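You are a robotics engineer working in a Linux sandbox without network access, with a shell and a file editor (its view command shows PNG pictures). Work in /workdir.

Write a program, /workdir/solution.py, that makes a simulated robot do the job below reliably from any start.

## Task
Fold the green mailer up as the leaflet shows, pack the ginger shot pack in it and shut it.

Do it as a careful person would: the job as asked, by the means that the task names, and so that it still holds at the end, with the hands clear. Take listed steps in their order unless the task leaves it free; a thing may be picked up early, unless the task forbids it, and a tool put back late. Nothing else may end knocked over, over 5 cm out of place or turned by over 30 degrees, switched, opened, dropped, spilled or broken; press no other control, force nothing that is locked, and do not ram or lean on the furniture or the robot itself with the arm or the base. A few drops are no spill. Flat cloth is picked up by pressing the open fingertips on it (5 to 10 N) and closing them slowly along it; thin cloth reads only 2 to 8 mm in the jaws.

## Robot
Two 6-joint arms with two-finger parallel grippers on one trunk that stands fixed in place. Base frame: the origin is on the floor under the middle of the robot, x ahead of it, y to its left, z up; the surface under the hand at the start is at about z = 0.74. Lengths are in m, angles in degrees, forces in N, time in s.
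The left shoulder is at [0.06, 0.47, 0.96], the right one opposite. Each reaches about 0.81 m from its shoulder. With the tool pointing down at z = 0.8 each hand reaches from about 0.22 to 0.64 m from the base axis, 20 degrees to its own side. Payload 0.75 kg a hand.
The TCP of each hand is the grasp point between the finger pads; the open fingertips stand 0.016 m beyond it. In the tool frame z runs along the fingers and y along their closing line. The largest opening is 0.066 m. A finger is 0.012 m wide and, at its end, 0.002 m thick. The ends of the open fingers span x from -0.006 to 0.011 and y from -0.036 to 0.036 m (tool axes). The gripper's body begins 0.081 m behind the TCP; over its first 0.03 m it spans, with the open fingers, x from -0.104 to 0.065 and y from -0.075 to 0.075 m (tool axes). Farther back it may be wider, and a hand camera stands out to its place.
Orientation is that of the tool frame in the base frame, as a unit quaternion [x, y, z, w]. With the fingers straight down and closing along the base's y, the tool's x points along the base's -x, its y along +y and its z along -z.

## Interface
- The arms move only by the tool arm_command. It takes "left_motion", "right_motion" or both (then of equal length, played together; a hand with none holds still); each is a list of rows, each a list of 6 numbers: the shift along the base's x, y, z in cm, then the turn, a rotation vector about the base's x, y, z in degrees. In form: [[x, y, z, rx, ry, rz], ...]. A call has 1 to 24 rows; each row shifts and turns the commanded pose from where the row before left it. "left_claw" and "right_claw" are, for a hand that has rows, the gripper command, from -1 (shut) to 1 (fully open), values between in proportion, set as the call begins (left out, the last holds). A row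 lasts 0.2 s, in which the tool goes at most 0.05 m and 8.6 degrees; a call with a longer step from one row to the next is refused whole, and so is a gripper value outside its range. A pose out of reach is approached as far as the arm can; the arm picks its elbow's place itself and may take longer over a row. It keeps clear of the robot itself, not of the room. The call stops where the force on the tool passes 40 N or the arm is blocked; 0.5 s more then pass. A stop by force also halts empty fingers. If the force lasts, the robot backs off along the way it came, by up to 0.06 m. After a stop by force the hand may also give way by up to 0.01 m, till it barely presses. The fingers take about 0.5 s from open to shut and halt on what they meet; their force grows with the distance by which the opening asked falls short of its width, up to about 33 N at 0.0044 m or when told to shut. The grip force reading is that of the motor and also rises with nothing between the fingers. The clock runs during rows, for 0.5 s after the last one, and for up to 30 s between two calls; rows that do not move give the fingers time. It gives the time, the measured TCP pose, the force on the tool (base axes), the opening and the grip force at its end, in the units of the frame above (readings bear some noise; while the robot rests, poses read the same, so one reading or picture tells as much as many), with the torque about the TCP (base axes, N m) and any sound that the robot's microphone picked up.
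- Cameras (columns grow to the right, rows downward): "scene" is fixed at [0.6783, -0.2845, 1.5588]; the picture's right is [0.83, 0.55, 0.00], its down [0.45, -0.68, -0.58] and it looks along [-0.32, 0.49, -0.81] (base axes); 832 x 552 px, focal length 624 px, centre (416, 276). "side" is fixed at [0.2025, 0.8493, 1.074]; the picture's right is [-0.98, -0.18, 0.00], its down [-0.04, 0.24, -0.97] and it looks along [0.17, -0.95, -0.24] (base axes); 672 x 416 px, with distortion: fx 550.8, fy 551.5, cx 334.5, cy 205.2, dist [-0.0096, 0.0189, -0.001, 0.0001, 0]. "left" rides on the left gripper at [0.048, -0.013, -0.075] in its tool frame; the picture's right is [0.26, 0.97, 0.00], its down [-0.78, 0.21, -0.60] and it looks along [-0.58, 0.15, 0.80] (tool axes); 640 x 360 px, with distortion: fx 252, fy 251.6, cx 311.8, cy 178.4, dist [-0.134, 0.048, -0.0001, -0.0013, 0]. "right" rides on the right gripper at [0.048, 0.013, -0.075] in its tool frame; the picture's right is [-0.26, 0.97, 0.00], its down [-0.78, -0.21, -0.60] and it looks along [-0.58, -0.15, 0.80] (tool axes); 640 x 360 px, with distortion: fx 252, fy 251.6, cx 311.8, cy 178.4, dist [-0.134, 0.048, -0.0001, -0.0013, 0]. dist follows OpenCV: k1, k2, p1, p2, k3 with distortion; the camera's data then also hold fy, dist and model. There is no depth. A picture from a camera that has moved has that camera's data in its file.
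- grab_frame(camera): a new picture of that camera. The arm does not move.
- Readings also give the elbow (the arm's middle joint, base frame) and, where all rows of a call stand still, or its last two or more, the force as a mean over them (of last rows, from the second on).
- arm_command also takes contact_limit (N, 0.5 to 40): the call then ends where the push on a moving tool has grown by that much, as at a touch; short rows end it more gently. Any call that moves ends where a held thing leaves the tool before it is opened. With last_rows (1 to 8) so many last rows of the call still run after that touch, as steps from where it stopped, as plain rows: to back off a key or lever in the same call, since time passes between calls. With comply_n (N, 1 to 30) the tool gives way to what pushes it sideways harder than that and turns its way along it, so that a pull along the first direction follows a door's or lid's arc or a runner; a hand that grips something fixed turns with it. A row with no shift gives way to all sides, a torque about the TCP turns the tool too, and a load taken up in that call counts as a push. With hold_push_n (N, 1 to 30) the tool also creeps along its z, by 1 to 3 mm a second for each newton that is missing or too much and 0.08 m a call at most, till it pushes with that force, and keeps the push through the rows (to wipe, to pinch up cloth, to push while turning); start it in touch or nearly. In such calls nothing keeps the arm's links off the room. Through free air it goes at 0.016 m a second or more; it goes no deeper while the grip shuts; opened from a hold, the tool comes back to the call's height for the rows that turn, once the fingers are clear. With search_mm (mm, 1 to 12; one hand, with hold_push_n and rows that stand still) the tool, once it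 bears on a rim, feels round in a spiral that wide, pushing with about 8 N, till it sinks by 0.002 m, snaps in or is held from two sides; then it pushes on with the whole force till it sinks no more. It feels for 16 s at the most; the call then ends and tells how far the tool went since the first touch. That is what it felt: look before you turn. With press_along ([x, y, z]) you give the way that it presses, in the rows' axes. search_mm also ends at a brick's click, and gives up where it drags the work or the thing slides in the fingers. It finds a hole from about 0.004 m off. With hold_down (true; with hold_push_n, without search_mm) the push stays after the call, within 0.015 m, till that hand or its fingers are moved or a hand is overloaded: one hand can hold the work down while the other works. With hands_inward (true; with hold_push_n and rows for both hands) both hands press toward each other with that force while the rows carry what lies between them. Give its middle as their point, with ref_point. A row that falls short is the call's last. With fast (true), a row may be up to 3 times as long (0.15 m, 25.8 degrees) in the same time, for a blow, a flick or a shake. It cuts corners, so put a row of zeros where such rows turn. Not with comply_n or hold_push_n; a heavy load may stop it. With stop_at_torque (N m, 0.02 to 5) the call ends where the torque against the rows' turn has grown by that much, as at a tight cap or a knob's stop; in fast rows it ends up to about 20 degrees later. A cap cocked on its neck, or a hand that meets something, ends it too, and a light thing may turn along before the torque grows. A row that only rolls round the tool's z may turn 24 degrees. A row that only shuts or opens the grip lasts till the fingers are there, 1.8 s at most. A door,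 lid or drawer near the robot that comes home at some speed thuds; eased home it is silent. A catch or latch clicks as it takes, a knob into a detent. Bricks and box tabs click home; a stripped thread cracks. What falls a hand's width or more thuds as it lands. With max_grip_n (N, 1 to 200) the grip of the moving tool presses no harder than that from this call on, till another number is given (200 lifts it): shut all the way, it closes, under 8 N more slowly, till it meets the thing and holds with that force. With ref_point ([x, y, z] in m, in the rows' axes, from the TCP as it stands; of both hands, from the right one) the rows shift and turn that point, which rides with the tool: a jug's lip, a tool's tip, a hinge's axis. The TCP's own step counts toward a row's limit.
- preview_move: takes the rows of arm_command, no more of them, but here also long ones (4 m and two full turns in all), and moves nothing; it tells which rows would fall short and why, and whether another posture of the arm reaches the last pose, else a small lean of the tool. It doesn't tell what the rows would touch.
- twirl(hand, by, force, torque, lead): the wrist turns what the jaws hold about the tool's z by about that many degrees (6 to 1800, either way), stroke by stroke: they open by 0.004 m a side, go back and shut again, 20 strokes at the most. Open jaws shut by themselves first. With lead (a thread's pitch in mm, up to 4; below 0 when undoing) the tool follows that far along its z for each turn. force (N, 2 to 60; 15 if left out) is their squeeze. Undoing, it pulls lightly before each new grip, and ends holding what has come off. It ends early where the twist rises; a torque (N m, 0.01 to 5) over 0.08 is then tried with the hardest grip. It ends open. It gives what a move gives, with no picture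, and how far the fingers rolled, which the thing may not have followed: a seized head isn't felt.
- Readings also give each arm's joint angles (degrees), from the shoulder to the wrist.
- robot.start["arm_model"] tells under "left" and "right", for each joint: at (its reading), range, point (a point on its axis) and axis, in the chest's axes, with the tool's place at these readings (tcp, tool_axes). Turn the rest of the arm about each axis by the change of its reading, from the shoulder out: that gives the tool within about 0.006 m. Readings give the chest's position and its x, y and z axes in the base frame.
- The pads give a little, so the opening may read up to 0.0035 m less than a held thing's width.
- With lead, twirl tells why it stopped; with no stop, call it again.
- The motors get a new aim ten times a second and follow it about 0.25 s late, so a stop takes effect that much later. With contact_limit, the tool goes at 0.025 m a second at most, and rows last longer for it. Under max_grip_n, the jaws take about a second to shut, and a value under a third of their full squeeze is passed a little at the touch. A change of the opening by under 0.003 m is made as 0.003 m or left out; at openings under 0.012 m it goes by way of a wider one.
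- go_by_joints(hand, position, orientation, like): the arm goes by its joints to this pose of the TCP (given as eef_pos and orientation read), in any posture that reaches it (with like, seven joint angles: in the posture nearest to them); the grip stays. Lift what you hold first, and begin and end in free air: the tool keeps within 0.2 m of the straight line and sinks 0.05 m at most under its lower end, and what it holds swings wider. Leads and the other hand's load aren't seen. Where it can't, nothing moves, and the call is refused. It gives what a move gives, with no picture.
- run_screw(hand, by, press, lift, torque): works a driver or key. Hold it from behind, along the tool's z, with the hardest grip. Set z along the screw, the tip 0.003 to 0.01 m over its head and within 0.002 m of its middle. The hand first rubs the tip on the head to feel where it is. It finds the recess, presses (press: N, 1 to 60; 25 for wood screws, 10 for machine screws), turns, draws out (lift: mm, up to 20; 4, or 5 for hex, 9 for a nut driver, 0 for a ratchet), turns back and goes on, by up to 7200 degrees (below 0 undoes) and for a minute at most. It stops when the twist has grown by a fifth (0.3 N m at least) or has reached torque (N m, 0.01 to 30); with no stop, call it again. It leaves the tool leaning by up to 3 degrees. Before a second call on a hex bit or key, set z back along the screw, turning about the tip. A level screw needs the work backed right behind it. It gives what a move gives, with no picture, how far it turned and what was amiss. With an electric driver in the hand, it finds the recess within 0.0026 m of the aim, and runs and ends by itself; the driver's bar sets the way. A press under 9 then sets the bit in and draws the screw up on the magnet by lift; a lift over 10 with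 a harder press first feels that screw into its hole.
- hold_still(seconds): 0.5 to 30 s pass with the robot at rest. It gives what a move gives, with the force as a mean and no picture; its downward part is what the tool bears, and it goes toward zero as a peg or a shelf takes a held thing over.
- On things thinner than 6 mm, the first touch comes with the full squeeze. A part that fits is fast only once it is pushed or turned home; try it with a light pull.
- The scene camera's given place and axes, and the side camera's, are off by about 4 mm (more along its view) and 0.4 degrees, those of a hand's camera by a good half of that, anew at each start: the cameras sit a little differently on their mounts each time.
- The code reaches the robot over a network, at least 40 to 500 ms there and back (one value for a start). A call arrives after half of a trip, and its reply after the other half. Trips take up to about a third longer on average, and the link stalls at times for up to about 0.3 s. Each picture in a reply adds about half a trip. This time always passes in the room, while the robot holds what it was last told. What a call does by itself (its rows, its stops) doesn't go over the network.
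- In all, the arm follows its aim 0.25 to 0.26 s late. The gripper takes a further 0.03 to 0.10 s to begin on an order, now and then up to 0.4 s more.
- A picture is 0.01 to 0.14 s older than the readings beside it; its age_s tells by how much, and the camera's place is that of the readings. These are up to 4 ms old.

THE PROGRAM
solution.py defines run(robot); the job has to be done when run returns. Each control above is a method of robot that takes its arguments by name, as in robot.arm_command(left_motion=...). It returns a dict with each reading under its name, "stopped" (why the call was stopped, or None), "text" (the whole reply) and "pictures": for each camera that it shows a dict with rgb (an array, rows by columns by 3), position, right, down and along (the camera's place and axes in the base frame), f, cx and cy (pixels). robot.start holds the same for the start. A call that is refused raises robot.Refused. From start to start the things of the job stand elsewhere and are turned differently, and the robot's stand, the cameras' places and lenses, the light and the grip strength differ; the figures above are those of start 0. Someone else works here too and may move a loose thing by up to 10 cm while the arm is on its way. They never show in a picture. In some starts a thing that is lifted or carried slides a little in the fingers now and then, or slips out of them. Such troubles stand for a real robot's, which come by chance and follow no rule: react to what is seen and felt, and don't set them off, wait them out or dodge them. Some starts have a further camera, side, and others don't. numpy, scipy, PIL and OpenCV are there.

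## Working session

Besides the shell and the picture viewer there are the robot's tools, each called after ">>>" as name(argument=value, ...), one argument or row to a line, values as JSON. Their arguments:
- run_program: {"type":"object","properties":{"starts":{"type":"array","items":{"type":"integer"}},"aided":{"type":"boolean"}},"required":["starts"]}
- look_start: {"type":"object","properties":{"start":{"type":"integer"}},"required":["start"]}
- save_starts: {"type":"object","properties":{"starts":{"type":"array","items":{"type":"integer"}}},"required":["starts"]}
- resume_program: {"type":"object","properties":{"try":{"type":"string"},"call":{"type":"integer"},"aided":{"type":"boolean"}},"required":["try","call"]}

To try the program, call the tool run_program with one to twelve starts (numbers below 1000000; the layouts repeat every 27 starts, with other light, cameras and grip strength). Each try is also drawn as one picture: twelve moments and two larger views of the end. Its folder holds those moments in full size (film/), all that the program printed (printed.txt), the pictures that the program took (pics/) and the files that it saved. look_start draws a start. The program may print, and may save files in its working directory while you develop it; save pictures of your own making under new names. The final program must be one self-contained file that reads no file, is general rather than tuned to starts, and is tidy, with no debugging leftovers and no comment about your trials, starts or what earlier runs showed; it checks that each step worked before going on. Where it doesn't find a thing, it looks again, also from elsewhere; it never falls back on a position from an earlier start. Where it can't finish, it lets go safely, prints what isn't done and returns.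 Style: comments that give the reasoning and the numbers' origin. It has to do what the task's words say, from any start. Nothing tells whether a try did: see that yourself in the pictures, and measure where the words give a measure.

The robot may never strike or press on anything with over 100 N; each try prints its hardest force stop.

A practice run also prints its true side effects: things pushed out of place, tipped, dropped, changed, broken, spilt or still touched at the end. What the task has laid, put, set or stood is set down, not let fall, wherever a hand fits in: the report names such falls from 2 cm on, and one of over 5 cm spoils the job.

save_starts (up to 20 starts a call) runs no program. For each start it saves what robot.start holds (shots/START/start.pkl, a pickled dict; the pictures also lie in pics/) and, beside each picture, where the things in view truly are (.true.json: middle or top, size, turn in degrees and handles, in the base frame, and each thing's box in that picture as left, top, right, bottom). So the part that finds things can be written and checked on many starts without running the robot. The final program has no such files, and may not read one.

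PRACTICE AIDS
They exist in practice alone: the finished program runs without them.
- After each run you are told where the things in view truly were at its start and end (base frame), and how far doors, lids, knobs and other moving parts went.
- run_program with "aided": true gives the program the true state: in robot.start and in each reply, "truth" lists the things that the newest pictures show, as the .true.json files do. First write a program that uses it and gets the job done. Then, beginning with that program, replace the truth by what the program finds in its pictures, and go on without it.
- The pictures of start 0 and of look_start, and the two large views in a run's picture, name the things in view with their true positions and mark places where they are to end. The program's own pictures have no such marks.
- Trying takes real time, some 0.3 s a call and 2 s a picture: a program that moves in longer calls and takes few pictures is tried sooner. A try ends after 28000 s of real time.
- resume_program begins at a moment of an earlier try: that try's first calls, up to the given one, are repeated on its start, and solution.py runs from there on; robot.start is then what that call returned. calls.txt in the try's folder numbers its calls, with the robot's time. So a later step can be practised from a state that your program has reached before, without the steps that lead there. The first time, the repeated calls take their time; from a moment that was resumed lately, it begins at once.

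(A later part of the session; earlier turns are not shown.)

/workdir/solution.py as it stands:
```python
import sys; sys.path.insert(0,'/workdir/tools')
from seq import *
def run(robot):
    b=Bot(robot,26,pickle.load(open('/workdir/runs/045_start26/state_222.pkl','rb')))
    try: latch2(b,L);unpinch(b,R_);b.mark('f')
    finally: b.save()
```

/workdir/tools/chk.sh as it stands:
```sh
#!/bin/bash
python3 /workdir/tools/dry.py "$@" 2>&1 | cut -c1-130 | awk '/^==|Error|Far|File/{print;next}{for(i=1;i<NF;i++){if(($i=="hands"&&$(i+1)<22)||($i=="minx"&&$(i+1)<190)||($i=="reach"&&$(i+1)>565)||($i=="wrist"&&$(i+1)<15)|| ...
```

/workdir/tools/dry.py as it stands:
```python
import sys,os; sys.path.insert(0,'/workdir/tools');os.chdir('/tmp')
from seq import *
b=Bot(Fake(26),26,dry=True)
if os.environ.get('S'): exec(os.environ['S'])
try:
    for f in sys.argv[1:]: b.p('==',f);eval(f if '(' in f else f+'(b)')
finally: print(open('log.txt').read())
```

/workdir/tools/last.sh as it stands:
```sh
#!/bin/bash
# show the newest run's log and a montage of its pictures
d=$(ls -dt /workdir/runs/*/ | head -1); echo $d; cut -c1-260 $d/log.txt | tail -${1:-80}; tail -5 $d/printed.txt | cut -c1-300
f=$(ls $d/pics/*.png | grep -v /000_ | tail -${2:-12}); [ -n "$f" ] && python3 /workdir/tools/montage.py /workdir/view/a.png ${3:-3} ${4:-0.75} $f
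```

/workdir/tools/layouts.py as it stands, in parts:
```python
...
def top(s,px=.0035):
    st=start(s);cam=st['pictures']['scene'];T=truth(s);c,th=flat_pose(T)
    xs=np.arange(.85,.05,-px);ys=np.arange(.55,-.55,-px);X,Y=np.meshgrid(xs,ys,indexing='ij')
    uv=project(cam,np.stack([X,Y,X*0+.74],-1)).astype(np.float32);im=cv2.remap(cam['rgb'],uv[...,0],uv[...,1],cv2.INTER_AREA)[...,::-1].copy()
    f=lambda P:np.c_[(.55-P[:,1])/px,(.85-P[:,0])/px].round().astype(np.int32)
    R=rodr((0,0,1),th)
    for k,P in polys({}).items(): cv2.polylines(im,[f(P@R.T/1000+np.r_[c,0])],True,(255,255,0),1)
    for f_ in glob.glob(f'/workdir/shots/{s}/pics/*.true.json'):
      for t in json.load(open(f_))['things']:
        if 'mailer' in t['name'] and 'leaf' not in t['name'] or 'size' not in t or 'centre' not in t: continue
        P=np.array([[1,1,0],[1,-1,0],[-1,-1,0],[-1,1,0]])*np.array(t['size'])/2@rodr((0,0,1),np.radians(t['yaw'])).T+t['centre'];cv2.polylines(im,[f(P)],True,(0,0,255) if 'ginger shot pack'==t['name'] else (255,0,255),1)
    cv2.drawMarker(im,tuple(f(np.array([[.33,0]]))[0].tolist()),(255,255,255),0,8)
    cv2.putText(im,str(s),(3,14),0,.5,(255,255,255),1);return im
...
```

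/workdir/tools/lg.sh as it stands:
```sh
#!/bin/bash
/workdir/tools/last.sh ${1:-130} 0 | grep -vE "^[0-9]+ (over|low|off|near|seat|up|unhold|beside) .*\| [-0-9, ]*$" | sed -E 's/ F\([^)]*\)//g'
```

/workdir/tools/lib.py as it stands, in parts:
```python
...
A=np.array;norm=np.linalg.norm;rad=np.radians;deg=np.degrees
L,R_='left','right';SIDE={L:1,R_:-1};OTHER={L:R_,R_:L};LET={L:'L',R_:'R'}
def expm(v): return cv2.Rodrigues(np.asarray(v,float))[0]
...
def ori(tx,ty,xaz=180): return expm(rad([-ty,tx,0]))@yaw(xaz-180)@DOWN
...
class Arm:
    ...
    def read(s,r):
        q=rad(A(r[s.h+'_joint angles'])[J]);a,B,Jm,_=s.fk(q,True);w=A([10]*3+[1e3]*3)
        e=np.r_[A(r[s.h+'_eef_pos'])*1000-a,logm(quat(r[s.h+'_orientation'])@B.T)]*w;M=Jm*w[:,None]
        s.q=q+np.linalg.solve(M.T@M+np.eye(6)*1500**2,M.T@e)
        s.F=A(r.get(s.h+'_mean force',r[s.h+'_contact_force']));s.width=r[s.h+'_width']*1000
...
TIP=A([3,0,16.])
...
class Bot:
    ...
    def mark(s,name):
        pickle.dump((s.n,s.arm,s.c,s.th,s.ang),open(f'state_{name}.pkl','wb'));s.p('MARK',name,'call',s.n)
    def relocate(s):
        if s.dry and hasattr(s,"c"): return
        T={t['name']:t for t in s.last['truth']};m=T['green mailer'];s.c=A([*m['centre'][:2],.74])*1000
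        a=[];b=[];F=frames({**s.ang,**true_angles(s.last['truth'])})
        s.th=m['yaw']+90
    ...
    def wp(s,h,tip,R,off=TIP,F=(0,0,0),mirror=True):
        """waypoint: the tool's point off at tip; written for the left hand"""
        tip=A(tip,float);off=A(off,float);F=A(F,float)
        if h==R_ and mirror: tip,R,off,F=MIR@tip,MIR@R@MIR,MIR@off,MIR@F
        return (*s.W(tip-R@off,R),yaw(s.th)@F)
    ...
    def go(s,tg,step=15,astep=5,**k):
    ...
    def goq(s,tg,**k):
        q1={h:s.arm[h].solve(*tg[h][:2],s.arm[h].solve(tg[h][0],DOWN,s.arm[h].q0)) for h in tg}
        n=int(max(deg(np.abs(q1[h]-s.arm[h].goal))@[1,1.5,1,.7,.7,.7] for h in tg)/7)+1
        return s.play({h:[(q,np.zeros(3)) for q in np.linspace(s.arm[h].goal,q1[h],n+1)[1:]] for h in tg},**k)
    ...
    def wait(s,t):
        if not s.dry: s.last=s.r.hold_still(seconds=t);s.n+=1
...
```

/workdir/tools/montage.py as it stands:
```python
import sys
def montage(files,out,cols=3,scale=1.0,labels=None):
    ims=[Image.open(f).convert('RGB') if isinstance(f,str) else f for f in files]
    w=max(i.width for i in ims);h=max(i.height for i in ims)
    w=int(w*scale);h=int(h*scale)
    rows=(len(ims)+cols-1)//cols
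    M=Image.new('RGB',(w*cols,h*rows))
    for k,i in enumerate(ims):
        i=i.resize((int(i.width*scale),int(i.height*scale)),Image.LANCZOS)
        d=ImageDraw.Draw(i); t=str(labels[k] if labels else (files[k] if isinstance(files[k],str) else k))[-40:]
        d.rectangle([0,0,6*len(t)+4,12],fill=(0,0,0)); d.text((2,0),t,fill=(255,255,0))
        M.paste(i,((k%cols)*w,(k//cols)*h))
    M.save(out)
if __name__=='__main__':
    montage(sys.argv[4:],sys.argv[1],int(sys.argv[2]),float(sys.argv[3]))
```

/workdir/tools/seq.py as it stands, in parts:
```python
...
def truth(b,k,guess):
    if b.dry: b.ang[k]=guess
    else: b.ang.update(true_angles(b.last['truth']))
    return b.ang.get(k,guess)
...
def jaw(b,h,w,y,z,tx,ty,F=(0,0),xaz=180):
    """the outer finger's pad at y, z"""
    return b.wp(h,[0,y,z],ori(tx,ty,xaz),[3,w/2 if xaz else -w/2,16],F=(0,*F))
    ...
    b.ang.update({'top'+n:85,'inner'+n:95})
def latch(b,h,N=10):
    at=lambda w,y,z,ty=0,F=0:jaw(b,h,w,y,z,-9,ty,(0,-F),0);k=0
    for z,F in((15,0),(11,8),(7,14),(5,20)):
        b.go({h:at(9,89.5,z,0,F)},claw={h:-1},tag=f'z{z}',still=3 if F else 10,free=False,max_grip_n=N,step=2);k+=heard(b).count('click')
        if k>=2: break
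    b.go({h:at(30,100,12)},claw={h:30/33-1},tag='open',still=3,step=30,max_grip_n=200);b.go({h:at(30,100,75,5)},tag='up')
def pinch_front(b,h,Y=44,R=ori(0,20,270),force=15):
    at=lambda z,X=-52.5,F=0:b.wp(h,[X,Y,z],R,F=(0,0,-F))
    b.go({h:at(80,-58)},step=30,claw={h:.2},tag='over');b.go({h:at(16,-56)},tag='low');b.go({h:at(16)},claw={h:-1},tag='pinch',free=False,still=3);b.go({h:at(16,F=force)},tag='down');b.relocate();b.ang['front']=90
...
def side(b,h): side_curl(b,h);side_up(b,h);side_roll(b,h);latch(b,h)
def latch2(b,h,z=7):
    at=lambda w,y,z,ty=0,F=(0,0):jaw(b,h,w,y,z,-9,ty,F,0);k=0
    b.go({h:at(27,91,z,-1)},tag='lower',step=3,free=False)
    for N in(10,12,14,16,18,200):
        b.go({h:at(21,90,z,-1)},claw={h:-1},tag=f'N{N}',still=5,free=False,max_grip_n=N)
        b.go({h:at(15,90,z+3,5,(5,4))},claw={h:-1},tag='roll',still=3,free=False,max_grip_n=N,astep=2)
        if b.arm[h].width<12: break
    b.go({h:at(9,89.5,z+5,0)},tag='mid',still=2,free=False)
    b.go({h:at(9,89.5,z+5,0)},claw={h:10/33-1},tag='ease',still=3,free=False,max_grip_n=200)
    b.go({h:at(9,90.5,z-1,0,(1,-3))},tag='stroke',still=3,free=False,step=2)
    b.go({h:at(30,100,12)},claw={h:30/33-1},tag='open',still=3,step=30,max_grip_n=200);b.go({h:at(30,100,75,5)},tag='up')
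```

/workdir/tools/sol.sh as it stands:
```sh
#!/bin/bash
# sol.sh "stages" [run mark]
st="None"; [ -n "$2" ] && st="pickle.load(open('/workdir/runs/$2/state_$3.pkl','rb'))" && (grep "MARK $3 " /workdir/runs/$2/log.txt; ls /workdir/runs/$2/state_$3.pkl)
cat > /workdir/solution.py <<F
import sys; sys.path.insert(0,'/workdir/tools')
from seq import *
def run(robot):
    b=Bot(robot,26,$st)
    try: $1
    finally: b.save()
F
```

```bash
cd /workdir; python3 - <<'E'
import sys;sys.path.insert(0,'tools')
import common
for s in (26,0): print(common.truth(s)['ginger shot pack'])
p='/workdir/tools/seq.py'
s=open(p).read()
s=s[:s.index("def latch2")]
old=s[s.index("def latch(b"):s.index("def pinch_front")]
new='''def latch(b,h,z=7):
    at=lambda w,y,z,ty=0,F=(0,0):jaw(b,h,w,y,z,-9,ty,F,0)
    b.go({h:at(27,91,z,-1)},tag='lower',step=3,free=False)
    for N in(14,200,200):
        b.go({h:at(21,90,z,-1)},claw={h:-1},tag=f'N{N}',still=5,free=False,max_grip_n=N)
        b.go({h:at(15,90,z+3,5,(5,4))},claw={h:-1},tag='roll',still=3,free=False,max_grip_n=N,astep=2)
        if b.arm[h].width<12: break
    b.go({h:at(9,89.5,z+5,0)},tag='mid',still=2,free=False)
    b.go({h:at(9,89.5,z+5,0)},claw={h:10/33-1},tag='ease',still=3,free=False,max_grip_n=200)
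    b.go({h:at(9,90.5,z-1,0,(1,-3))},tag='stroke',still=3,free=False,step=2)
    b.go({h:at(30,100,12)},claw={h:30/33-1},tag='open',still=3,step=30,max_grip_n=200);b.go({h:at(30,100,75,5)},tag='up')
'''
s=s.replace(old,new)
s+='''def pack(b,N=10):
    h=R_;Z=np.zeros(3);c,yw=A([537,-212,740.]),97
    if not b.dry: t={t['name']:t for t in b.last['truth']}['ginger shot pack'];c,yw=A([*t['centre'][:2],.74])*1000,t['yaw']
    flip=round((yw-(b.th-90))/180);xaz=yw-180*flip;R=ori(0,0,xaz);at=lambda z,F=0:(c+UP*z-R@TIP,R,-UP*F)
    b.go({L:b.wp(L,[-20,190,110],ori(0,10,180)),h:b.wp(h,[-20,170,110],ori(0,10,180))},step=30,astep=8)
    b.go({h:at(80)},step=30,astep=8,claw={h:1},tag='over');b.go({h:at(45)},tag='near');b.go({h:at(20)},step=8,tag='down')
    b.go({h:at(20)},claw={h:-1},max_grip_n=N,still=8,tag='grip',free=False);b.go({h:at(45)},step=8,tag='lift')
    R=ori(-10,0,90);put=lambda X,z,Y=0,F=0:b.wp(h,[X,Y,z],R,F=(0,0,-F))
    b.go({h:[put(-12,92,185),put(-12,92)]},step=20,tag='above');b.go({h:[put(-10,60),put(-3,38)]},step=8,tag='in');b.go({h:put(-3,27,F=3)},step=4,tag='set',free=False)
    b.go({h:put(-3,27)},claw={h:1},still=3,max_grip_n=200,tag='open',free=False);b.go({h:[put(-6,50),put(-14,90),put(-14,100,150)]},tag='out');b.mark('g')
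def side_tool(lean=65,tx=0,up=1): return expm(rad([0,0,tx]))@ori(0,lean,90 if up else 270)
def pinch_lid(b,h,z=80):
    R=side_tool();at=lambda Y,dz=0:b.wp(h,[55,Y,z+dz],R)
    b.go({h:at(150,25)},step=30,astep=8,claw={h:0},tag='beside');b.go({h:[at(120),at(57)]},tag='on');b.go({h:at(57)},claw={h:-1},still=4,tag='pinch',free=False)
def tuck(b,h,Y=25,dwell=(2,4,8,16)):
    R=ori(0,12,90);sg=1 if R[0,1]<0 else -1;H=A([56.5,Y,151])
    def at(t,r=28,gap=0,F=0):
        u=A([-np.sin(rad(t)),0,np.cos(rad(t))]);n=A([-np.cos(rad(t)),0,-np.sin(rad(t))])
        C=A([[x,sg*(33+y),16-d] for d in range(0,30,2) for x in(-1.5,7.5) for y in(0,2.5+.44*d)]);o=A([3,sg*33,16]);V=(C-o)@R.T;V=V[V@u+r<42]
        return b.wp(h,H+u*r-n*(1.5+(V@n).max()+gap),R,o,F=n*F)
    p,Rw,F=at(0,gap=12);b.go({h:[b.wp(h,[40,170,190],ori(0,12,130)),(p+[0,60*SIDE[h],40],Rw,F)]},step=30,astep=8,claw={h:1},tag='over');b.go({h:at(0,gap=12)},tag='behind')
    for t0,t1 in((0,45),(45,90),(90,120),(120,145)):
        b.ang['tuck']=t1;b.go({h:[at(t,F=2) for t in np.linspace(t0,t1,6)]},step=8,tag=t1,free=False)
    mid=lambda dX,z=123:b.wp(h,[H[0]+dX,Y,z],R)
    for w,dX in((46,6),(26,0),(0,-1.5)): b.go({h:mid(dX)},claw={h:w/33-1},still=3,tag=f'w{w}',free=False)
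    for t in dwell:
        b.wait(t);b.go({h:mid(-12)},claw={h:1},still=3,tag='open',free=False);b.go({h:mid(-12,170)},tag='up');b.ang['tuck']=105
        if t!=dwell[-1]:
            b.go({h:[at(t,F=2) for t in np.linspace(100,145,6)]},step=8,tag=145,free=False)
            for w,dX in((46,6),(26,0),(0,-1.5)): b.go({h:mid(dX)},claw={h:w/33-1},still=3,tag=f'w{w}' if not w else None,free=False)
'''
open(p,'w').write(s)
E
cat > /tmp/S2 <<'E'
b.c=A([414,10,740.]);b.th=1;b.ang={'front':90,'back':88,**{k+n:v for n in 'LR' for k,v in dict(fear=89,bear=89,outer=89.5,top=82,inner=98).items()}};b.goq({L:b.wp(L,[-8,100,75],ori(-9,5,10)),R_:b.wp(R_,[-68,74,90],ori(0,20,270))})
E
S="$(cat /tmp/S2)" tools/chk.sh "pack(b)" "pinch_lid(b,R_)" "tuck(b,L)"
```

```text
{'name': 'ginger shot pack', 'centre': [0.537, -0.212, 0.758], 'size': [0.125, 0.054, 0.036], 'yaw': 97.0, 'tilt': 0, 'foot_top_z': [0.74, 0.776], 'box': [365, 190, 397, 222]}
{'name': 'ginger shot pack', 'centre': [0.393, -0.127, 0.758], 'size': [0.125, 0.054, 0.036], 'yaw': 5.0, 'tilt': 0, 'foot_top_z': [0.74, 0.776], 'box': [292, 224, 360, 253]}
== pack(b)
above r 18 table 116 hands 11 reach 577 wrist 51 minx 466 l:wingL* 69 r:tuck 10 -6 75 -31
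in r 8 table 98 hands 11 reach 576 wrist 70 minx 369 l:wingL* 69 r:lid 2 -6 70 -31
set r 3 table 87 hands 18 reach 576 wrist 68 minx 320 l:wingL* 69 r:lid 1 -6 68 -31
open r 1 table 87 hands 24 reach 576 wrist 68 minx 320 l:wingL* 69 r:lid 3 -6 68 -31
out r 16 table 98 hands 11 reach 576 wrist 54 minx 342 l:wingL* 69 r:lid 4 -6 54 -38
== pinch_lid(b,R_)
on r 8 table 63 hands 229 reach 476 wrist 53 minx 395 l:wingL* 69 r:wingR 5 92 53 -126
== tuck(b,L)
  File "/workdir/tools/dry.py", line 6, in <module>
  File "<string>", line 1, in <module>
  File "/workdir/tools/seq.py", line 206, in tuck
  File "/workdir/tools/lib.py", line 116, in go
    if (q<a.lim[:,0]+.04).any() or (q>a.lim[:,1]-.04).any() or norm(a.true(q)[0]-p)>1: raise Far(f'{h} {i} {deg(q)} {p}')
lib.Far: left 1 [ 36.7  48.5  32.6   4.7  93.9 -51.6] [525.2  97.3 975.3]
```

```bash
cd /workdir; python3 - <<'E'
p='/workdir/tools/seq.py'
s=open(p).read()
s=s.replace("b.go({L:b.wp(L,[-20,190,110],ori(0,10,180)),h:b.wp(h,[-20,170,110],ori(0,10,180))},step=30,astep=8)","b.go({L:b.wp(L,[-20,260,130],ori(0,10,130)),h:b.wp(h,[-20,170,110],ori(0,10,180))},step=30,astep=8)")
s=s.replace("def tuck(b,h,Y=25,dwell=(2,4,8,16)):\n    R=ori(0,12,90)","def tuck(b,h,Y=35,dwell=(2,4,8,16)):\n    R=ori(0,18,90)")
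s=s.replace("(p+[0,60*SIDE[h],40],Rw,F)","(p+[0,70*SIDE[h],15],Rw,F)").replace("b.wp(h,[40,170,190],ori(0,12,130))","b.wp(h,[40,190,180],ori(0,15,110))")
open(p,'w').write(s)
E
Q="b.go({L:b.wp(L,[-20,200,90],ori(0,10,80))},step=30,astep=8);carry(b,R_,(355,5),0,44,ori(0,20,270));pack(b);pinch_lid(b,R_);b.mark('h');tuck(b,L);b.mark('i');b.shot('side','scene')"; IFS=';' read -ra AR <<< "$Q"; S="$(cat /tmp/S2)" tools/chk.sh "${AR[@]}"; tools/sol.sh "$Q" 046_start26 f
```

```text
== b.go({L:b.wp(L,[-20,200,90],ori(0,10,80))},step=30,astep=8)
== carry(b,R_,(355,5),0,44,ori(0,20,270))
== pack(b)
in r 8 table 98 hands 75 reach 543 wrist 62 minx 311 l:tuck 131 r:lid 2 -7 62 -23
set r 3 table 87 hands 86 reach 542 wrist 61 minx 262 l:tuck 131 r:lid 1 -8 61 -23
open r 1 table 87 hands 90 reach 542 wrist 61 minx 262 l:tuck 131 r:lid 3 -8 61 -23
out r 16 table 98 hands 75 reach 543 wrist 50 minx 283 l:tuck 131 r:lid 4 -8 50 -30
== pinch_lid(b,R_)
on r 8 table 63 hands 283 reach 419 wrist 51 minx 333 l:tuck 131 r:wingR 5 102 51 -138
== b.mark('h')
== tuck(b,L)
behind l 5 table 233 hands 109 reach 581 wrist 75 minx 999 l:tuck* 16 r:wingR* 1 9 80 -48
45 l 7 table 228 hands 105 reach 577 wrist 72 minx 999 l:tuck* 16 r:wingR* 1 9 72 -47
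== b.mark('i')
== b.shot('side','scene')
MARK f call 235
/workdir/runs/046_start26/state_f.pkl
```

>>> resume_program(
  try="046_start26",
  call=235,
  aided=true,
)

```text
start 26: the program ran to its end; ended at 738 s after 56 calls; force stops 0; side effects: gift lid is still touched; gift flap is still touched; ginger shot pack was let fall 3 cm into its place; picture: runs/047_start26/film.png
truly, at the start (base frame, m): green mailer middle [0.358, 0.054, 0.741], turned -93.0 degrees; ginger shot pack middle [0.537, -0.212, 0.758], turned 97.0 degrees; green mailer inside top [0.362, 0.054, 0.743], turned -93.0 degrees; kale wad middle [0.481, -0.35, 0.764], turned -85.0 degrees; pineapple cube middle [0.41, -0.375, 0.764], turned -111.0 degrees; green mailer right inner wall middle [0.35, -0.112, 0.741], turned to 0.0 degrees (shut 90.0, open 0.0); green mailer right wall top middle [0.351, -0.085, 0.741], turned to 0.0 degrees (shut 90.0, open 0.0); kale wad middle [0.477, -0.407, 0.764], turned -98.0 degrees; pineapple cube middle [0.405, -0.435, 0.764], turned -97.0 degrees; green mailer right back ear middle [0.428, -0.057, 0.741], turned to 0.0 degrees (shut 90.0, open 0.0); green mailer right outer wall middle [0.353, -0.058, 0.741], turned to 0.0 degrees (shut 90.0, open 0.0); green mailer front wall middle [0.282, 0.058, 0.741], turned to 0.0 degrees (shut 90.0, open 0.0); small chopping board middle [0.445, -0.435, 0.746], turned -90.0 degrees; green mailer left front ear middle [0.288, 0.165, 0.741], turned to -0.0 degrees (shut 90.0, open 0.0); green mailer right lid wing middle [0.506, -0.047, 0.741], turned to 0.0 degrees (shut 90.0, open 0.0); green mailer right front ear middle [0.278, -0.05, 0.741], turned to -0.0 degrees (shut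 90.0, open 0.0)
truly, at the end (base frame, m): green mailer middle [0.347, 0.007, 0.741], turned -80.0 degrees; ginger shot pack middle [0.358, 0.014, 0.761], turned 100.0 degrees; green mailer inside top [0.351, 0.007, 0.743], turned -80.0 degrees; green mailer right lid wing middle [0.404, -0.079, 0.841], turned to 1.5 degrees (shut 90.0, open 0.0); green mailer tuck flap middle [0.373, 0.011, 0.909], turned to 11.1 degrees (shut 90.0, open 0.0); green mailer right wall top middle [0.361, -0.077, 0.79], turned to 81.5 degrees (shut 90.0, open 0.0); green mailer right back ear middle [0.39, -0.072, 0.763], turned to 89.5 degrees (shut 90.0, open 0.0); green mailer lid middle [0.389, 0.014, 0.84], turned to 8.1 degrees (shut 90.0, open 0.0); green mailer right inner wall middle [0.361, -0.074, 0.767], turned to 97.6 degrees (shut 90.0, open 0.0); green mailer right outer wall middle [0.362, -0.081, 0.766], turned to 89.5 degrees (shut 90.0, open 0.0); green mailer back wall middle [0.398, 0.016, 0.766], turned to 91.6 degrees (shut 90.0, open 0.0); green mailer left lid wing middle [0.372, 0.107, 0.841], turned to 1.3 degrees (shut 90.0, open 0.0); green mailer front wall middle [0.295, -0.003, 0.765], turned to 90.3 degrees (shut 90.0, open 0.0); green mailer left wall top middle [0.332, 0.091, 0.79], turned to 82.1 degrees (shut 90.0, open 0.0); green mailer left back ear middle [0.361, 0.096, 0.764], turned to 89.5 degrees (shut 90.0, open 0.0); green mailer left inner wall middle [0.332, 0.087, 0.767], turned to 97.0 degrees (shut 90.0, open 0.0)
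truly, parts that move: green mailer right inner wall turns from 90 (shut) to 0 (open) degrees: 0 at the start, 0 to 97.6 on the way, 97.6 at the end; green mailer right wall top turns from 90 (shut) to 0 (open) degrees: 0 at the start, 0 to 81.5 on the way, 81.5 at the end; green mailer right back ear turns from 90 (shut) to 0 (open) degrees: 0 at the start, 0 to 89.5 on the way, 89.5 at the end; green mailer right outer wall turns from 90 (shut) to 0 (open) degrees: 0 at the start, 0 to 89.5 on the way, 89.5 at the end; green mailer front wall turns from 90 (shut) to 0 (open) degrees: 0 at the start, 0 to 90.4 on the way, 90.3 at the end; green mailer left front ear turns from 90 (shut) to 0 (open) degrees: -0 at the start, -0 to -0 on the way, -0 at the end; green mailer right lid wing turns from 90 (shut) to 0 (open) degrees: 0 at the start, 0 to 2.9 on the way, 1.5 at the end; green mailer right front ear turns from 90 (shut) to 0 (open) degrees: -0 at the start, -0 to 89.4 on the way, 89.4 at the end
```

```bash
cd /workdir; tools/lg.sh 2>&1 | tail -62; python3 tools/crop.py - 1.3 2 side scene
```

```text
/workdir/runs/047_start26/
237 over r(-60,45,81) e(-2.4,0.8,0.7) w40/0 | 0,0,1 0 0 front=90 back=89 outerL=90 topL=82 innerL=97 bearR=89 fearR=89 outerR=90 topR=81 innerR=98
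239 pinch r(-52,43,16) e(1.5,-0.8,0.0) w2/29 | 1,1,3 0 0 
240 carried r(-51,42,16) e(2.3,-2.0,-0.2) w2/29 | 2,3,3 0 0 
246 down r(180,220,20) e(-0.3,0.4,-0.2) w66/0 | 0,0,1 0 0 
247 grip r(179,221,17) e(-1.1,1.4,-3.4) w53/8 | 0,0,1 0 0 
248 lift r(180,220,43) e(-0.3,-0.0,-2.1) w53/8 | 0,0,1 0 0 
249 above r(-14,-1,90) e(-1.8,-1.0,-1.6) w53/8 | 0,0,1 0 0 
250 in r(3,-2,49) e(6.2,-2.3,11.0) w53/8 | 0,0,5 0 4 
251 set r(8,-5,48) e(10.8,-5.0,20.7) w53/8 | 0,0,6 0 5 
252 open r(1,-1,33) e(3.8,-0.9,5.9) w66/0 | -1,0,1 0 0 lid=-5
253 out r(-16,149,98) e(-1.8,-0.6,-2.3) w66/0 | -3,-1,1 0 0 lid=-2
MARK g call 253
255 on r(56,57,79) e(1.2,-0.1,-0.7) w33/0 | -3,-1,1 0 0 
256 pinch r(56,56,79) e(1.4,-0.6,-0.7) w2/29 | 2,-2,1 1 0 
MARK h call 256
258 behind l(112,37,179) e(-0.2,1.8,-0.4) w66/0 | 2,-1,1 1 0 
259 45 l(75,34,179) e(2.2,-0.6,4.9) w65/0 | 2,0,1 2 0 lid=3 tuck=12
260 90 l(67,35,169) e(5.5,-0.3,15.0) w65/0 | 3,0,1 3 0 back=91 lid=6 tuck=18
261 120 l(69,35,152) e(5.5,0.3,12.8) w66/0 | 3,-1,1 4 0 lid=8
262 145 l(80,37,138) e(8.3,1.7,8.5) w65/0 | 3,-1,1 4 0 lid=6
263 w46 l(69,37,128) e(6.9,2.2,5.1) w46/0 | -1,-3,1 6 0 tuck=13
264 w26 l(63,37,127) e(6.4,1.5,4.4) w25/0 | -2,-2,1 6 0 lid=4 tuck=11
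265 w0 l(61,36,128) e(6.2,0.7,4.5) w0/22 | -2,0,1 4 0 lid=1 tuck=8
267 open l(55,38,127) e(10.8,3.1,4.3) w65/0 | -8,-3,2 11 0 lid=11 tuck=10
268 up l(51,39,172) e(6.9,3.6,1.6) w65/0 | -8,-1,1 8 0 lid=6 tuck=14
269 145 l(75,35,133) e(3.6,0.1,3.8) w66/0 | -7,-2,1 7 0 
272 w0 l(56,34,126) e(0.9,-1.3,3.3) w0/22 | -3,-1,1 5 0 lid=2 tuck=10
274 open l(51,36,126) e(6.1,1.2,3.3) w64/0 | -11,-2,2 12 0 lid=12 wingR=2
275 up l(48,36,168) e(3.5,1.5,-1.6) w65/0 | -9,-2,1 9 0 lid=7 tuck=12
276 145 l(72,33,134) e(0.1,-1.6,4.4) w65/0 | -8,-2,1 8 0 lid=5 tuck=15
279 w0 l(52,33,127) e(-2.6,-2.1,3.5) w0/22 | -4,0,1 5 0 lid=3 tuck=10
281 open l(48,35,126) e(3.3,0.3,3.1) w65/0 | -12,-2,2 13 0 lid=13 tuck=8
282 up l(46,36,171) e(1.6,1.0,0.8) w65/0 | -10,-2,1 10 0 lid=8 tuck=11
283 145 l(71,33,133) e(-1.0,-2.4,3.6) w66/0 | -9,-1,1 8 0 lid=5 tuck=15
286 w0 l(52,32,127) e(-2.7,-3.0,4.5) w0/23 | -4,0,1 5 0 lid=3 tuck=10
288 open l(48,34,128) e(3.1,-0.9,4.8) w65/0 | -13,-2,2 13 0 lid=13 tuck=8
289 up l(45,35,169) e(0.2,0.1,-0.8) w65/0 | -11,-1,1 10 0 lid=8 tuck=11
MARK i call 289
['348_side.png', '349_scene.png']
```

```bash
cd /workdir; sed -n '/^24[5-9]\|^25[0-3]\|^25[89]\|^26[0-2]/p' runs/047_start26/log.txt | cut -c1-150; ls runs/047_start26/film; cat runs/047_start26/calls.txt | sed -n '245,262p' | cut -c1-100
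```

```text
245 near r(180,221,43) e(0.1,1.3,-1.9) F(0,-1,1) w66/0 | 0,0,1 0 0 
246 down r(180,220,20) e(-0.3,0.4,-0.2) F(1,-0,1) w66/0 | 0,0,1 0 0 
247 grip r(179,221,17) e(-1.1,1.4,-3.4) F(1,-0,4) w53/8 | 0,0,1 0 0 
248 lift r(180,220,43) e(-0.3,-0.0,-2.1) F(0,-1,-4) w53/8 | 0,0,1 0 0 
249 above r(-14,-1,90) e(-1.8,-1.0,-1.6) F(-4,-6,-2) w53/8 | 0,0,1 0 0 
250 in r(3,-2,49) e(6.2,-2.3,11.0) F(-2,-6,7) w53/8 | 0,0,5 0 4 
251 set r(8,-5,48) e(10.8,-5.0,20.7) F(1,-3,19) w53/8 | 0,0,6 0 5 
252 open r(1,-1,33) e(3.8,-0.9,5.9) F(1,0,9) w66/0 | -1,0,1 0 0 lid=-5
253 out r(-16,149,98) e(-1.8,-0.6,-2.3) F(3,3,-1) w66/0 | -3,-1,1 0 0 lid=-2
258 behind l(112,37,179) e(-0.2,1.8,-0.4) F(-5,6,-1) w66/0 | 2,-1,1 1 0 
259 45 l(75,34,179) e(2.2,-0.6,4.9) F(8,-6,3) w65/0 | 2,0,1 2 0 lid=3 tuck=12
260 90 l(67,35,169) e(5.5,-0.3,15.0) F(6,-3,6) w65/0 | 3,0,1 3 0 back=91 lid=6 tuck=18
261 120 l(69,35,152) e(5.5,0.3,12.8) F(1,2,11) w66/0 | 3,-1,1 4 0 lid=8
262 145 l(80,37,138) e(8.3,1.7,8.5) F(-0,3,6) w65/0 | 3,-1,1 4 0 lid=6
00_566s.png
01_596s.png
02_596s.png
03_630s.png
04_630s.png
05_665s.png
06_665s.png
07_704s.png
08_704s.png
09_737s.png
10_737s.png
11_738s.png
245 616.0 s arm_command
246 617.9 s arm_command
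247 620.6 s arm_command
248 622.5 s arm_command
249 627.8 s arm_command
250 630.5 s arm_command
251 632.1 s arm_command
252 633.8 s arm_command
253 638.1 s arm_command
254 641.0 s arm_command
255 643.7 s arm_command
256 645.6 s arm_command
257 648.3 s arm_command
258 650.4 s arm_command
259 652.9 s arm_command
260 655.2 s arm_command
261 657.5 s arm_command
262 659.8 s arm_command
```

View /workdir/runs/047_start26/film.png

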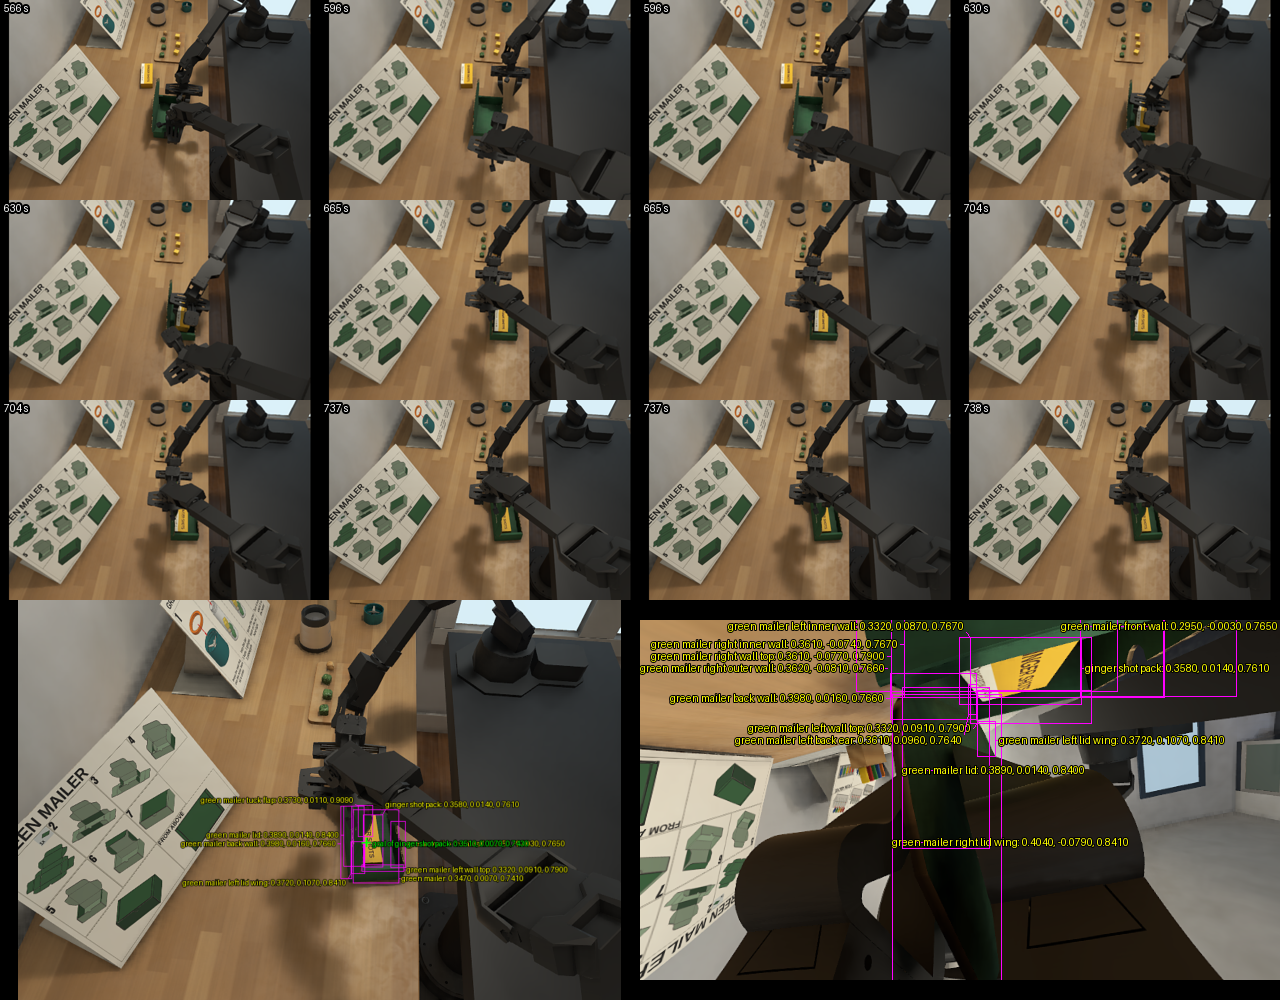

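```bash
cd /workdir; python3 - <<'E'
import cv2,pickle,numpy as np
im=cv2.imread('runs/047_start26/film/03_630s.png');print(im.shape)
h,w=im.shape[:2];c=im[int(h*.35):int(h*.85),int(w*.45):int(w*.8)];c=cv2.resize(c,None,fx=3,fy=3,interpolation=cv2.INTER_CUBIC)
cv2.imwrite('view/a.png',np.clip(255*(c/255.)**.6,0,255).astype(np.uint8))
for x in pickle.load(open('runs/047_start26/rec.pkl','rb')):
    if 248<=x['n']<=253:
        T={t['name']:t for t in x['read']['truth']}
        for k in('ginger shot pack','green mailer','green mailer tuck flap','green mailer lid'): t=T.get(k);print(x['n'],k,t and (t['centre'],t.get('yaw'),t.get('tilt'),t.get('now'),t.get('foot_top_z')))
E
```

```text
(400, 640, 3)
248 ginger shot pack ([0.537, -0.211, 0.784], 97.0, 0, None, [0.766, 0.803])
248 green mailer ([0.357, 0.008, 0.741], -90.0, 0, None, [0.74, 0.743])
248 green mailer tuck flap None
248 green mailer lid None
249 ginger shot pack ([0.344, 0.01, 0.834], 90.0, 10, None, [0.811, 0.856])
249 green mailer ([0.357, 0.008, 0.741], -90.0, 0, None, [0.74, 0.743])
249 green mailer tuck flap ([0.409, 0.007, 0.912], None, None, 0.9, None)
249 green mailer lid ([0.41, 0.008, 0.84], None, None, 0.6, None)
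250 ginger shot pack ([0.36, 0.011, 0.792], 90.0, 11, None, [0.768, 0.817])
250 green mailer ([0.357, 0.008, 0.745], -90.0, 4, None, [0.74, 0.75])
250 green mailer tuck flap None
250 green mailer lid ([0.416, 0.008, 0.84], None, None, 0.5, None)
251 ginger shot pack ([0.365, 0.014, 0.791], 89.0, 12, None, [0.765, 0.817])
251 green mailer ([0.357, 0.008, 0.746], -90.0, 5, None, [0.74, 0.752])
251 green mailer tuck flap None
251 green mailer lid ([0.418, 0.008, 0.84], None, None, 0.5, None)
252 ginger shot pack ([0.365, 0.015, 0.761], 88.0, 0, None, [0.743, 0.779])
252 green mailer ([0.356, 0.008, 0.741], -90.0, 0, None, [0.74, 0.743])
252 green mailer tuck flap None
252 green mailer lid ([0.414, 0.008, 0.84], None, None, -4.6, None)
253 ginger shot pack ([0.363, 0.013, 0.761], 89.0, 0, None, [0.743, 0.779])
253 green mailer ([0.354, 0.007, 0.741], -90.0, 0, None, [0.74, 0.743])
253 green mailer tuck flap ([0.412, 0.006, 0.911], None, None, 0.9, None)
253 green mailer lid ([0.409, 0.007, 0.84], None, None, -1.5, None)
```

View /workdir/view/a.png

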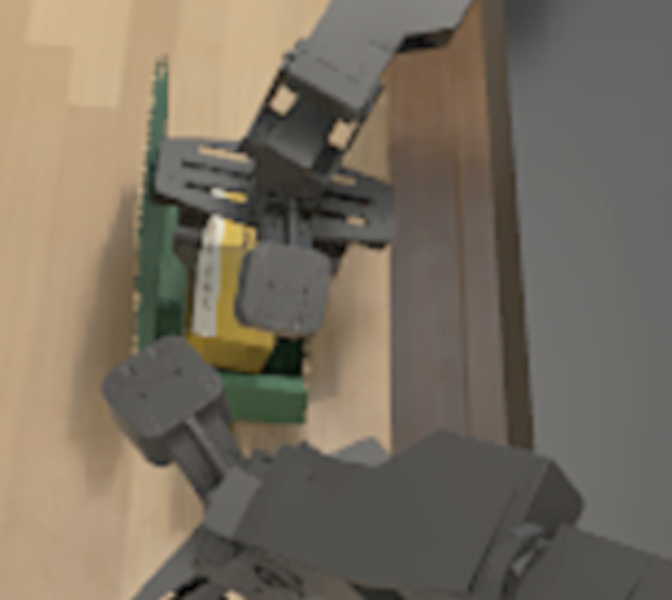

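```bash
cd /workdir; python3 - <<'E'
p='/workdir/tools/seq.py'
s=open(p).read()
s=s[:s.index("def pack(")]
s+='''def pack(b,N=10):
    h=R_;Z=np.zeros(3);c,yw=A([537,-212,740.]),97
    if not b.dry: t={t['name']:t for t in b.last['truth']}['ginger shot pack'];c,yw=A([*t['centre'][:2],.74])*1000,t['yaw']
    flip=round((yw-(b.th-90))/180);xaz=yw-180*flip;R=ori(0,0,xaz);at=lambda z,F=0:(c+UP*z-R@TIP,R,-UP*F)
    b.go({L:b.wp(L,[-20,260,130],ori(0,10,130)),h:b.wp(h,[-20,170,110],ori(0,10,180))},step=30,astep=8)
    b.go({h:at(80)},step=30,astep=8,claw={h:1},tag='over');b.go({h:at(45)},tag='near');b.go({h:at(23)},step=8,tag='down')
    b.go({h:at(23)},claw={h:-1},max_grip_n=N,still=8,tag='grip',free=False);b.go({h:at(45)},step=8,tag='lift')
    R=ori(-15,0,90);put=lambda X,z,Y=0,F=0:b.wp(h,[X,Y,z],R,F=(0,0,-F))
    b.go({h:[put(-10,95,185),put(-10,95)]},step=20,tag='above');b.go({h:[put(-9,52),put(-4,44)]},step=8,tag='in');b.go({h:put(0,31,F=3)},step=4,tag='set',free=False)
    b.go({h:put(0,31)},claw={h:61/33-1},still=3,max_grip_n=200,tag='open',free=False);b.go({h:[put(-6,48),put(-16,90),put(-16,100,150)]},tag='out');b.mark('g')
def side_tool(lean=65,tx=0,up=1): return expm(rad([0,0,tx]))@ori(0,lean,90 if up else 270)
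def pinch_lid(b,h,z=80,force=8):
    b.relocate();R=side_tool(70);at=lambda Y,dz=0,F=0:b.wp(h,[55,Y,z+dz],R,F=(0,0,-F))
    b.go({h:at(150,25)},step=30,astep=8,claw={h:0},tag='beside');b.go({h:[at(120,5),at(45)]},tag='on');b.go({h:at(45)},claw={h:-1},still=4,tag='pinch',free=False)
    b.go({h:at(45,F=force)},tag='down');b.relocate()
def tuck(b,h,Y=10,dwell=(2,4,8,16)):
    R=ori(0,22,90);sg=1 if R[0,1]<0 else -1;H=A([55.5,Y,151])
    at=lambda w,X,z,F=(0,0):b.wp(h,H+[X,0,z],R,[3,sg*w/2,16],F=(F[0],0,F[1]));w=38
    p,Rw,F=at(w,22,27);b.go({h:[b.wp(h,[40,190,180],ori(0,15,110)),(p+[0,110*SIDE[h],5],Rw,F)]},step=30,astep=8,claw={h:w/33-1},tag='over');b.go({h:at(w,22,27)},tag='behind')
    for t,X,z,F in((20,-10,27,(-3,0)),(40,-23,26,(-3,-2)),(65,-32,14,(-1,-3)),(90,-32,0,(0,-4)),(110,-30,-11,(0,-4))):
        b.ang['tuck']=t;b.go({h:at(w,X,z,F)},step=6,tag=t,free=False)
    for t in dwell:
        b.ang['tuck']=140;b.go({h:[at(30,-26,-12,(0,-3)),at(30,-25,-30,(0,-2))]},claw={h:30/33-1},step=6,tag='bite',free=False)
        b.ang['tuck']=175;b.go({h:at(0,-1.5,-30)},claw={h:-1},still=3,tag='shut',free=False)
        b.wait(t);b.go({h:at(0,-10,-30)},claw={h:1},still=3,tag='open',free=False);b.go({h:at(0,-10,15)},tag='up');b.ang['tuck']=105
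'''
open(p,'w').write(s)
E
Q="pack(b);pinch_lid(b,R_);b.mark('h');tuck(b,L);b.mark('i');b.shot('side','scene')"; IFS=';' read -ra AR <<< "$Q"; sed -i 's/414,10/356,7/' /tmp/S2; S="$(cat /tmp/S2)" tools/chk.sh "${AR[@]}"; grep -n "^24[0-4]" runs/047_start26/log.txt | cut -c1-60; tools/sol.sh "b.relocate();$Q" 047_start26 242
```

```text
== pack(b)
set r 4 table 87 hands 84 reach 536 wrist 58 minx 258 l:tuck 131 r:lid 5 -13 58 -19
== pinch_lid(b,R_)
on r 9 table 54 hands 285 reach 429 wrist 56 minx 336 l:tuck 131 r:wingR 4 106 56 -141
== b.mark('h')
== tuck(b,L)
behind l 8 table 229 hands 109 reach 572 wrist 66 minx 999 l:tuck* 12 r:wingR* 1 12 74 -47
20 l 6 table 229 hands 109 reach 569 wrist 68 minx 999 l:tuck* 12 r:wingR* 1 12 68 -46
== b.mark('i')
== b.shot('side','scene')
4:240 carried r(-51,42,16) e(2.3,-2.0,-0.2) F(3,4,-2) w2/29 
5:242 up r(-59,44,80) e(-1.0,0.2,0.1) F(-0,-1,-2) w40/0 | 2,
6:244 over r(180,221,79) e(0.1,0.6,-1.2) F(-6,-2,-0) w66/0 |
/workdir/runs/047_start26/state_242.pkl
```

>>> resume_program(
  try="047_start26",
  call=242,
  aided=true,
)

```text
start 26: the program ran to its end; ended at 728 s after 44 calls; force stops 0; side effects: gift lid is still touched; gift flap is still touched; picture: runs/048_start26/film.png
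truly, at the start (base frame, m): green mailer middle [0.358, 0.054, 0.741], turned -93.0 degrees; ginger shot pack middle [0.537, -0.212, 0.758], turned 97.0 degrees; green mailer inside top [0.362, 0.054, 0.743], turned -93.0 degrees; kale wad middle [0.481, -0.35, 0.764], turned -85.0 degrees; pineapple cube middle [0.41, -0.375, 0.764], turned -111.0 degrees; green mailer right inner wall middle [0.35, -0.112, 0.741], turned to 0.0 degrees (shut 90.0, open 0.0); green mailer right wall top middle [0.351, -0.085, 0.741], turned to 0.0 degrees (shut 90.0, open 0.0); kale wad middle [0.477, -0.407, 0.764], turned -98.0 degrees; pineapple cube middle [0.405, -0.435, 0.764], turned -97.0 degrees; green mailer right back ear middle [0.428, -0.057, 0.741], turned to 0.0 degrees (shut 90.0, open 0.0); green mailer right outer wall middle [0.353, -0.058, 0.741], turned to 0.0 degrees (shut 90.0, open 0.0); green mailer front wall middle [0.282, 0.058, 0.741], turned to 0.0 degrees (shut 90.0, open 0.0); small chopping board middle [0.445, -0.435, 0.746], turned -90.0 degrees; green mailer left front ear middle [0.288, 0.165, 0.741], turned to -0.0 degrees (shut 90.0, open 0.0); green mailer right lid wing middle [0.506, -0.047, 0.741], turned to 0.0 degrees (shut 90.0, open 0.0); green mailer right front ear middle [0.278, -0.05, 0.741], turned to -0.0 degrees (shut 90.0, open 0.0)
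truly, at the end (base frame, m): green mailer middle [0.346, 0.007, 0.741], turned -81.0 degrees; ginger shot pack middle [0.348, 0.007, 0.761], turned 99.0 degrees; green mailer inside top [0.35, 0.008, 0.743], turned -81.0 degrees; green mailer right lid wing middle [0.402, -0.079, 0.841], turned to 1.5 degrees (shut 90.0, open 0.0); green mailer tuck flap middle [0.371, 0.011, 0.908], turned to 10.9 degrees (shut 90.0, open 0.0); green mailer right wall top middle [0.36, -0.077, 0.79], turned to 81.4 degrees (shut 90.0, open 0.0); green mailer right back ear middle [0.389, -0.072, 0.763], turned to 89.5 degrees (shut 90.0, open 0.0); green mailer lid middle [0.387, 0.014, 0.84], turned to 9.0 degrees (shut 90.0, open 0.0); green mailer right inner wall middle [0.359, -0.073, 0.767], turned to 97.6 degrees (shut 90.0, open 0.0); green mailer right outer wall middle [0.36, -0.08, 0.766], turned to 89.5 degrees (shut 90.0, open 0.0); green mailer back wall middle [0.397, 0.016, 0.766], turned to 91.6 degrees (shut 90.0, open 0.0); green mailer right front ear middle [0.33, -0.082, 0.764], turned to 89.4 degrees (shut 90.0, open 0.0); green mailer left lid wing middle [0.371, 0.107, 0.841], turned to 1.3 degrees (shut 90.0, open 0.0); green mailer front wall middle [0.294, -0.001, 0.765], turned to 89.7 degrees (shut 90.0, open 0.0); green mailer left wall top middle [0.332, 0.091, 0.79], turned to 82.1 degrees (shut 90.0, open 0.0); green mailer left back ear middle [0.361, 0.096, 0.764], turned to 89.5 degrees (shut 90.0, open 0.0)
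truly, parts that move: green mailer right inner wall turns from 90 (shut) to 0 (open) degrees: 0 at the start, 0 to 97.6 on the way, 97.6 at the end; green mailer right wall top turns from 90 (shut) to 0 (open) degrees: 0 at the start, 0 to 81.4 on the way, 81.4 at the end; green mailer right back ear turns from 90 (shut) to 0 (open) degrees: 0 at the start, 0 to 89.5 on the way, 89.5 at the end; green mailer right outer wall turns from 90 (shut) to 0 (open) degrees: 0 at the start, 0 to 89.5 on the way, 89.5 at the end; green mailer front wall turns from 90 (shut) to 0 (open) degrees: 0 at the start, 0 to 90.4 on the way, 89.7 at the end; green mailer left front ear turns from 90 (shut) to 0 (open) degrees: -0 at the start, -0 to -0 on the way, -0 at the end; green mailer right lid wing turns from 90 (shut) to 0 (open) degrees: 0 at the start, -0.3 to 1.6 on the way, 1.5 at the end; green mailer right front ear turns from 90 (shut) to 0 (open) degrees: -0 at the start, -0 to 89.4 on the way, 89.4 at the end
```

```bash
cd /workdir; tools/last.sh 60 0 2>&1 | cut -c1-130| tail -62; python3 tools/crop.py - 1.3 2 side scene
```

```text
/workdir/runs/048_start26/
244 over r(180,221,79) e(-0.0,0.5,-1.1) F(-6,-4,-0) w66/0 | 0,0,1 0 0 bearL=89 outerL=90 topL=82 innerL=97 bearR=89 outerR=90 topR
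245 near r(180,221,44) e(0.3,1.0,-0.8) F(-1,-1,2) w66/0 | 0,0,1 0 0 
246 down r(180,220,23) e(0.1,0.2,0.3) F(0,0,2) w66/0 | 0,0,1 0 0 
247 grip r(179,220,21) e(-0.7,0.5,-2.0) F(-0,0,4) w53/8 | 0,0,1 0 0 
248 lift r(179,220,42) e(-0.9,0.0,-3.2) F(-1,-0,-4) w53/8 | 0,0,1 0 0 
249 above r(-12,-1,93) e(-1.6,-1.3,-1.8) F(-2,-6,-2) w53/8 | 0,0,1 0 0 front=90 back=89 fearR=89
250 in r(-3,1,43) e(0.6,1.3,-0.7) F(-3,-4,-0) w53/8 | 0,0,1 0 0 
251 set r(-1,1,29) e(-0.6,0.9,-2.5) F(-3,-5,-1) w53/8 | 0,0,1 0 0 
252 open r(2,-1,31) e(2.4,-1.0,0.2) F(-3,-5,0) w61/0 | -1,0,1 0 0 
253 out r(-14,148,103) e(2.3,-1.9,2.9) F(3,4,-1) w61/0 | -1,0,1 0 0 
MARK g call 253
254 beside r(51,149,104) e(-4.0,-0.5,-0.7) F(-3,-1,2) w33/0 | 0,0,1 0 0 
255 on r(57,46,79) e(1.5,0.5,-1.4) F(-2,-3,2) w33/0 | 0,0,1 0 0 
256 pinch r(57,45,78) e(1.7,-0.1,-2.0) F(-2,-2,1) w2/28 | 3,-1,1 1 0 
257 down r(57,45,78) e(1.7,-0.1,-2.1) F(0,-0,6) w2/29 | 4,-1,1 1 0 
MARK h call 257
258 over l(100,121,182) e(1.9,1.0,-1.3) F(-4,3,-1) w38/0 | 0,0,1 0 0 
259 behind l(97,10,179) e(0.9,0.2,1.1) F(-6,5,-1) w38/0 | 0,0,1 0 0 
260 20 l(64,11,177) e(-0.7,1.0,-1.4) F(9,-6,-1) w37/0 | -1,1,1 0 0 lid=4 tuck=11
261 40 l(53,12,175) e(1.5,1.8,-2.1) F(10,-4,1) w37/0 | -1,1,1 1 0 lid=6 tuck=14
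262 65 l(48,12,174) e(5.1,2.0,8.6) F(8,-5,6) w37/0 | -1,1,1 1 0 tuck=19
263 90 l(49,11,161) e(6.4,0.9,10.2) F(6,-2,11) w37/0 | 0,1,1 1 0 lid=9 tuck=17
264 110 l(52,12,152) e(7.1,1.7,11.6) F(6,1,16) w37/0 | 0,1,1 2 0 back=92
265 bite l(55,12,135) e(9.7,1.6,14.4) F(7,-1,13) w30/0 | 0,1,1 2 0 
266 shut l(58,11,124) e(3.9,1.5,3.2) F(-1,4,2) w0/22 | -1,0,1 2 0 lid=4 tuck=10
268 open l(55,16,124) e(9.9,5.5,3.1) F(11,-5,-1) w64/0 | -11,-1,1 10 0 lid=14
269 up l(51,14,167) e(5.6,3.7,1.0) F(4,0,-2) w65/0 | -10,-1,1 8 0 lid=7 tuck=13
270 bite l(48,8,134) e(3.0,-1.5,12.9) F(6,-0,12) w29/0 | -5,0,1 4 0 lid=11
271 shut l(51,9,123) e(-2.9,-0.6,1.7) F(-1,4,2) w0/22 | -6,0,1 4 0 lid=4 tuck=10
273 open l(51,14,123) e(5.5,3.7,2.1) F(12,-5,-1) w65/0 | -13,-1,1 10 0 lid=14 tuck=7
274 up l(49,13,165) e(3.1,3.0,-1.5) F(4,1,-3) w65/0 | -12,-1,1 8 0 lid=8 tuck=12
275 bite l(46,7,135) e(0.6,-3.5,14.3) F(5,1,12) w30/0 | -7,0,1 5 0 lid=11 tuck=14
276 shut l(50,7,124) e(-4.5,-3.2,2.6) F(-2,5,1) w0/20 | -8,0,1 4 0 lid=4 tuck=10
278 open l(50,11,124) e(4.1,1.1,3.1) F(12,-6,-1) w65/0 | -15,-1,1 10 0 lid=15 tuck=7 wingR=2
279 up l(46,11,166) e(0.7,0.9,-0.3) F(5,-0,-3) w65/0 | -14,0,1 8 0 lid=8 tuck=11
280 bite l(45,5,134) e(-0.2,-4.8,13.3) F(5,1,12) w29/0 | -8,1,1 5 0 lid=11 tuck=14
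281 shut l(49,5,124) e(-4.9,-4.7,2.9) F(-1,5,2) w0/20 | -9,0,1 4 0 lid=4 tuck=10
283 open l(49,9,122) e(3.9,-1.1,1.1) F(12,-4,-1) w65/0 | -15,0,1 11 0 lid=15 tuck=7
284 up l(46,9,165) e(0.2,-1.2,-1.3) F(6,0,-3) w65/0 | -14,0,1 8 0 lid=9 tuck=11
MARK i call 284
['344_side.png', '345_scene.png']
```

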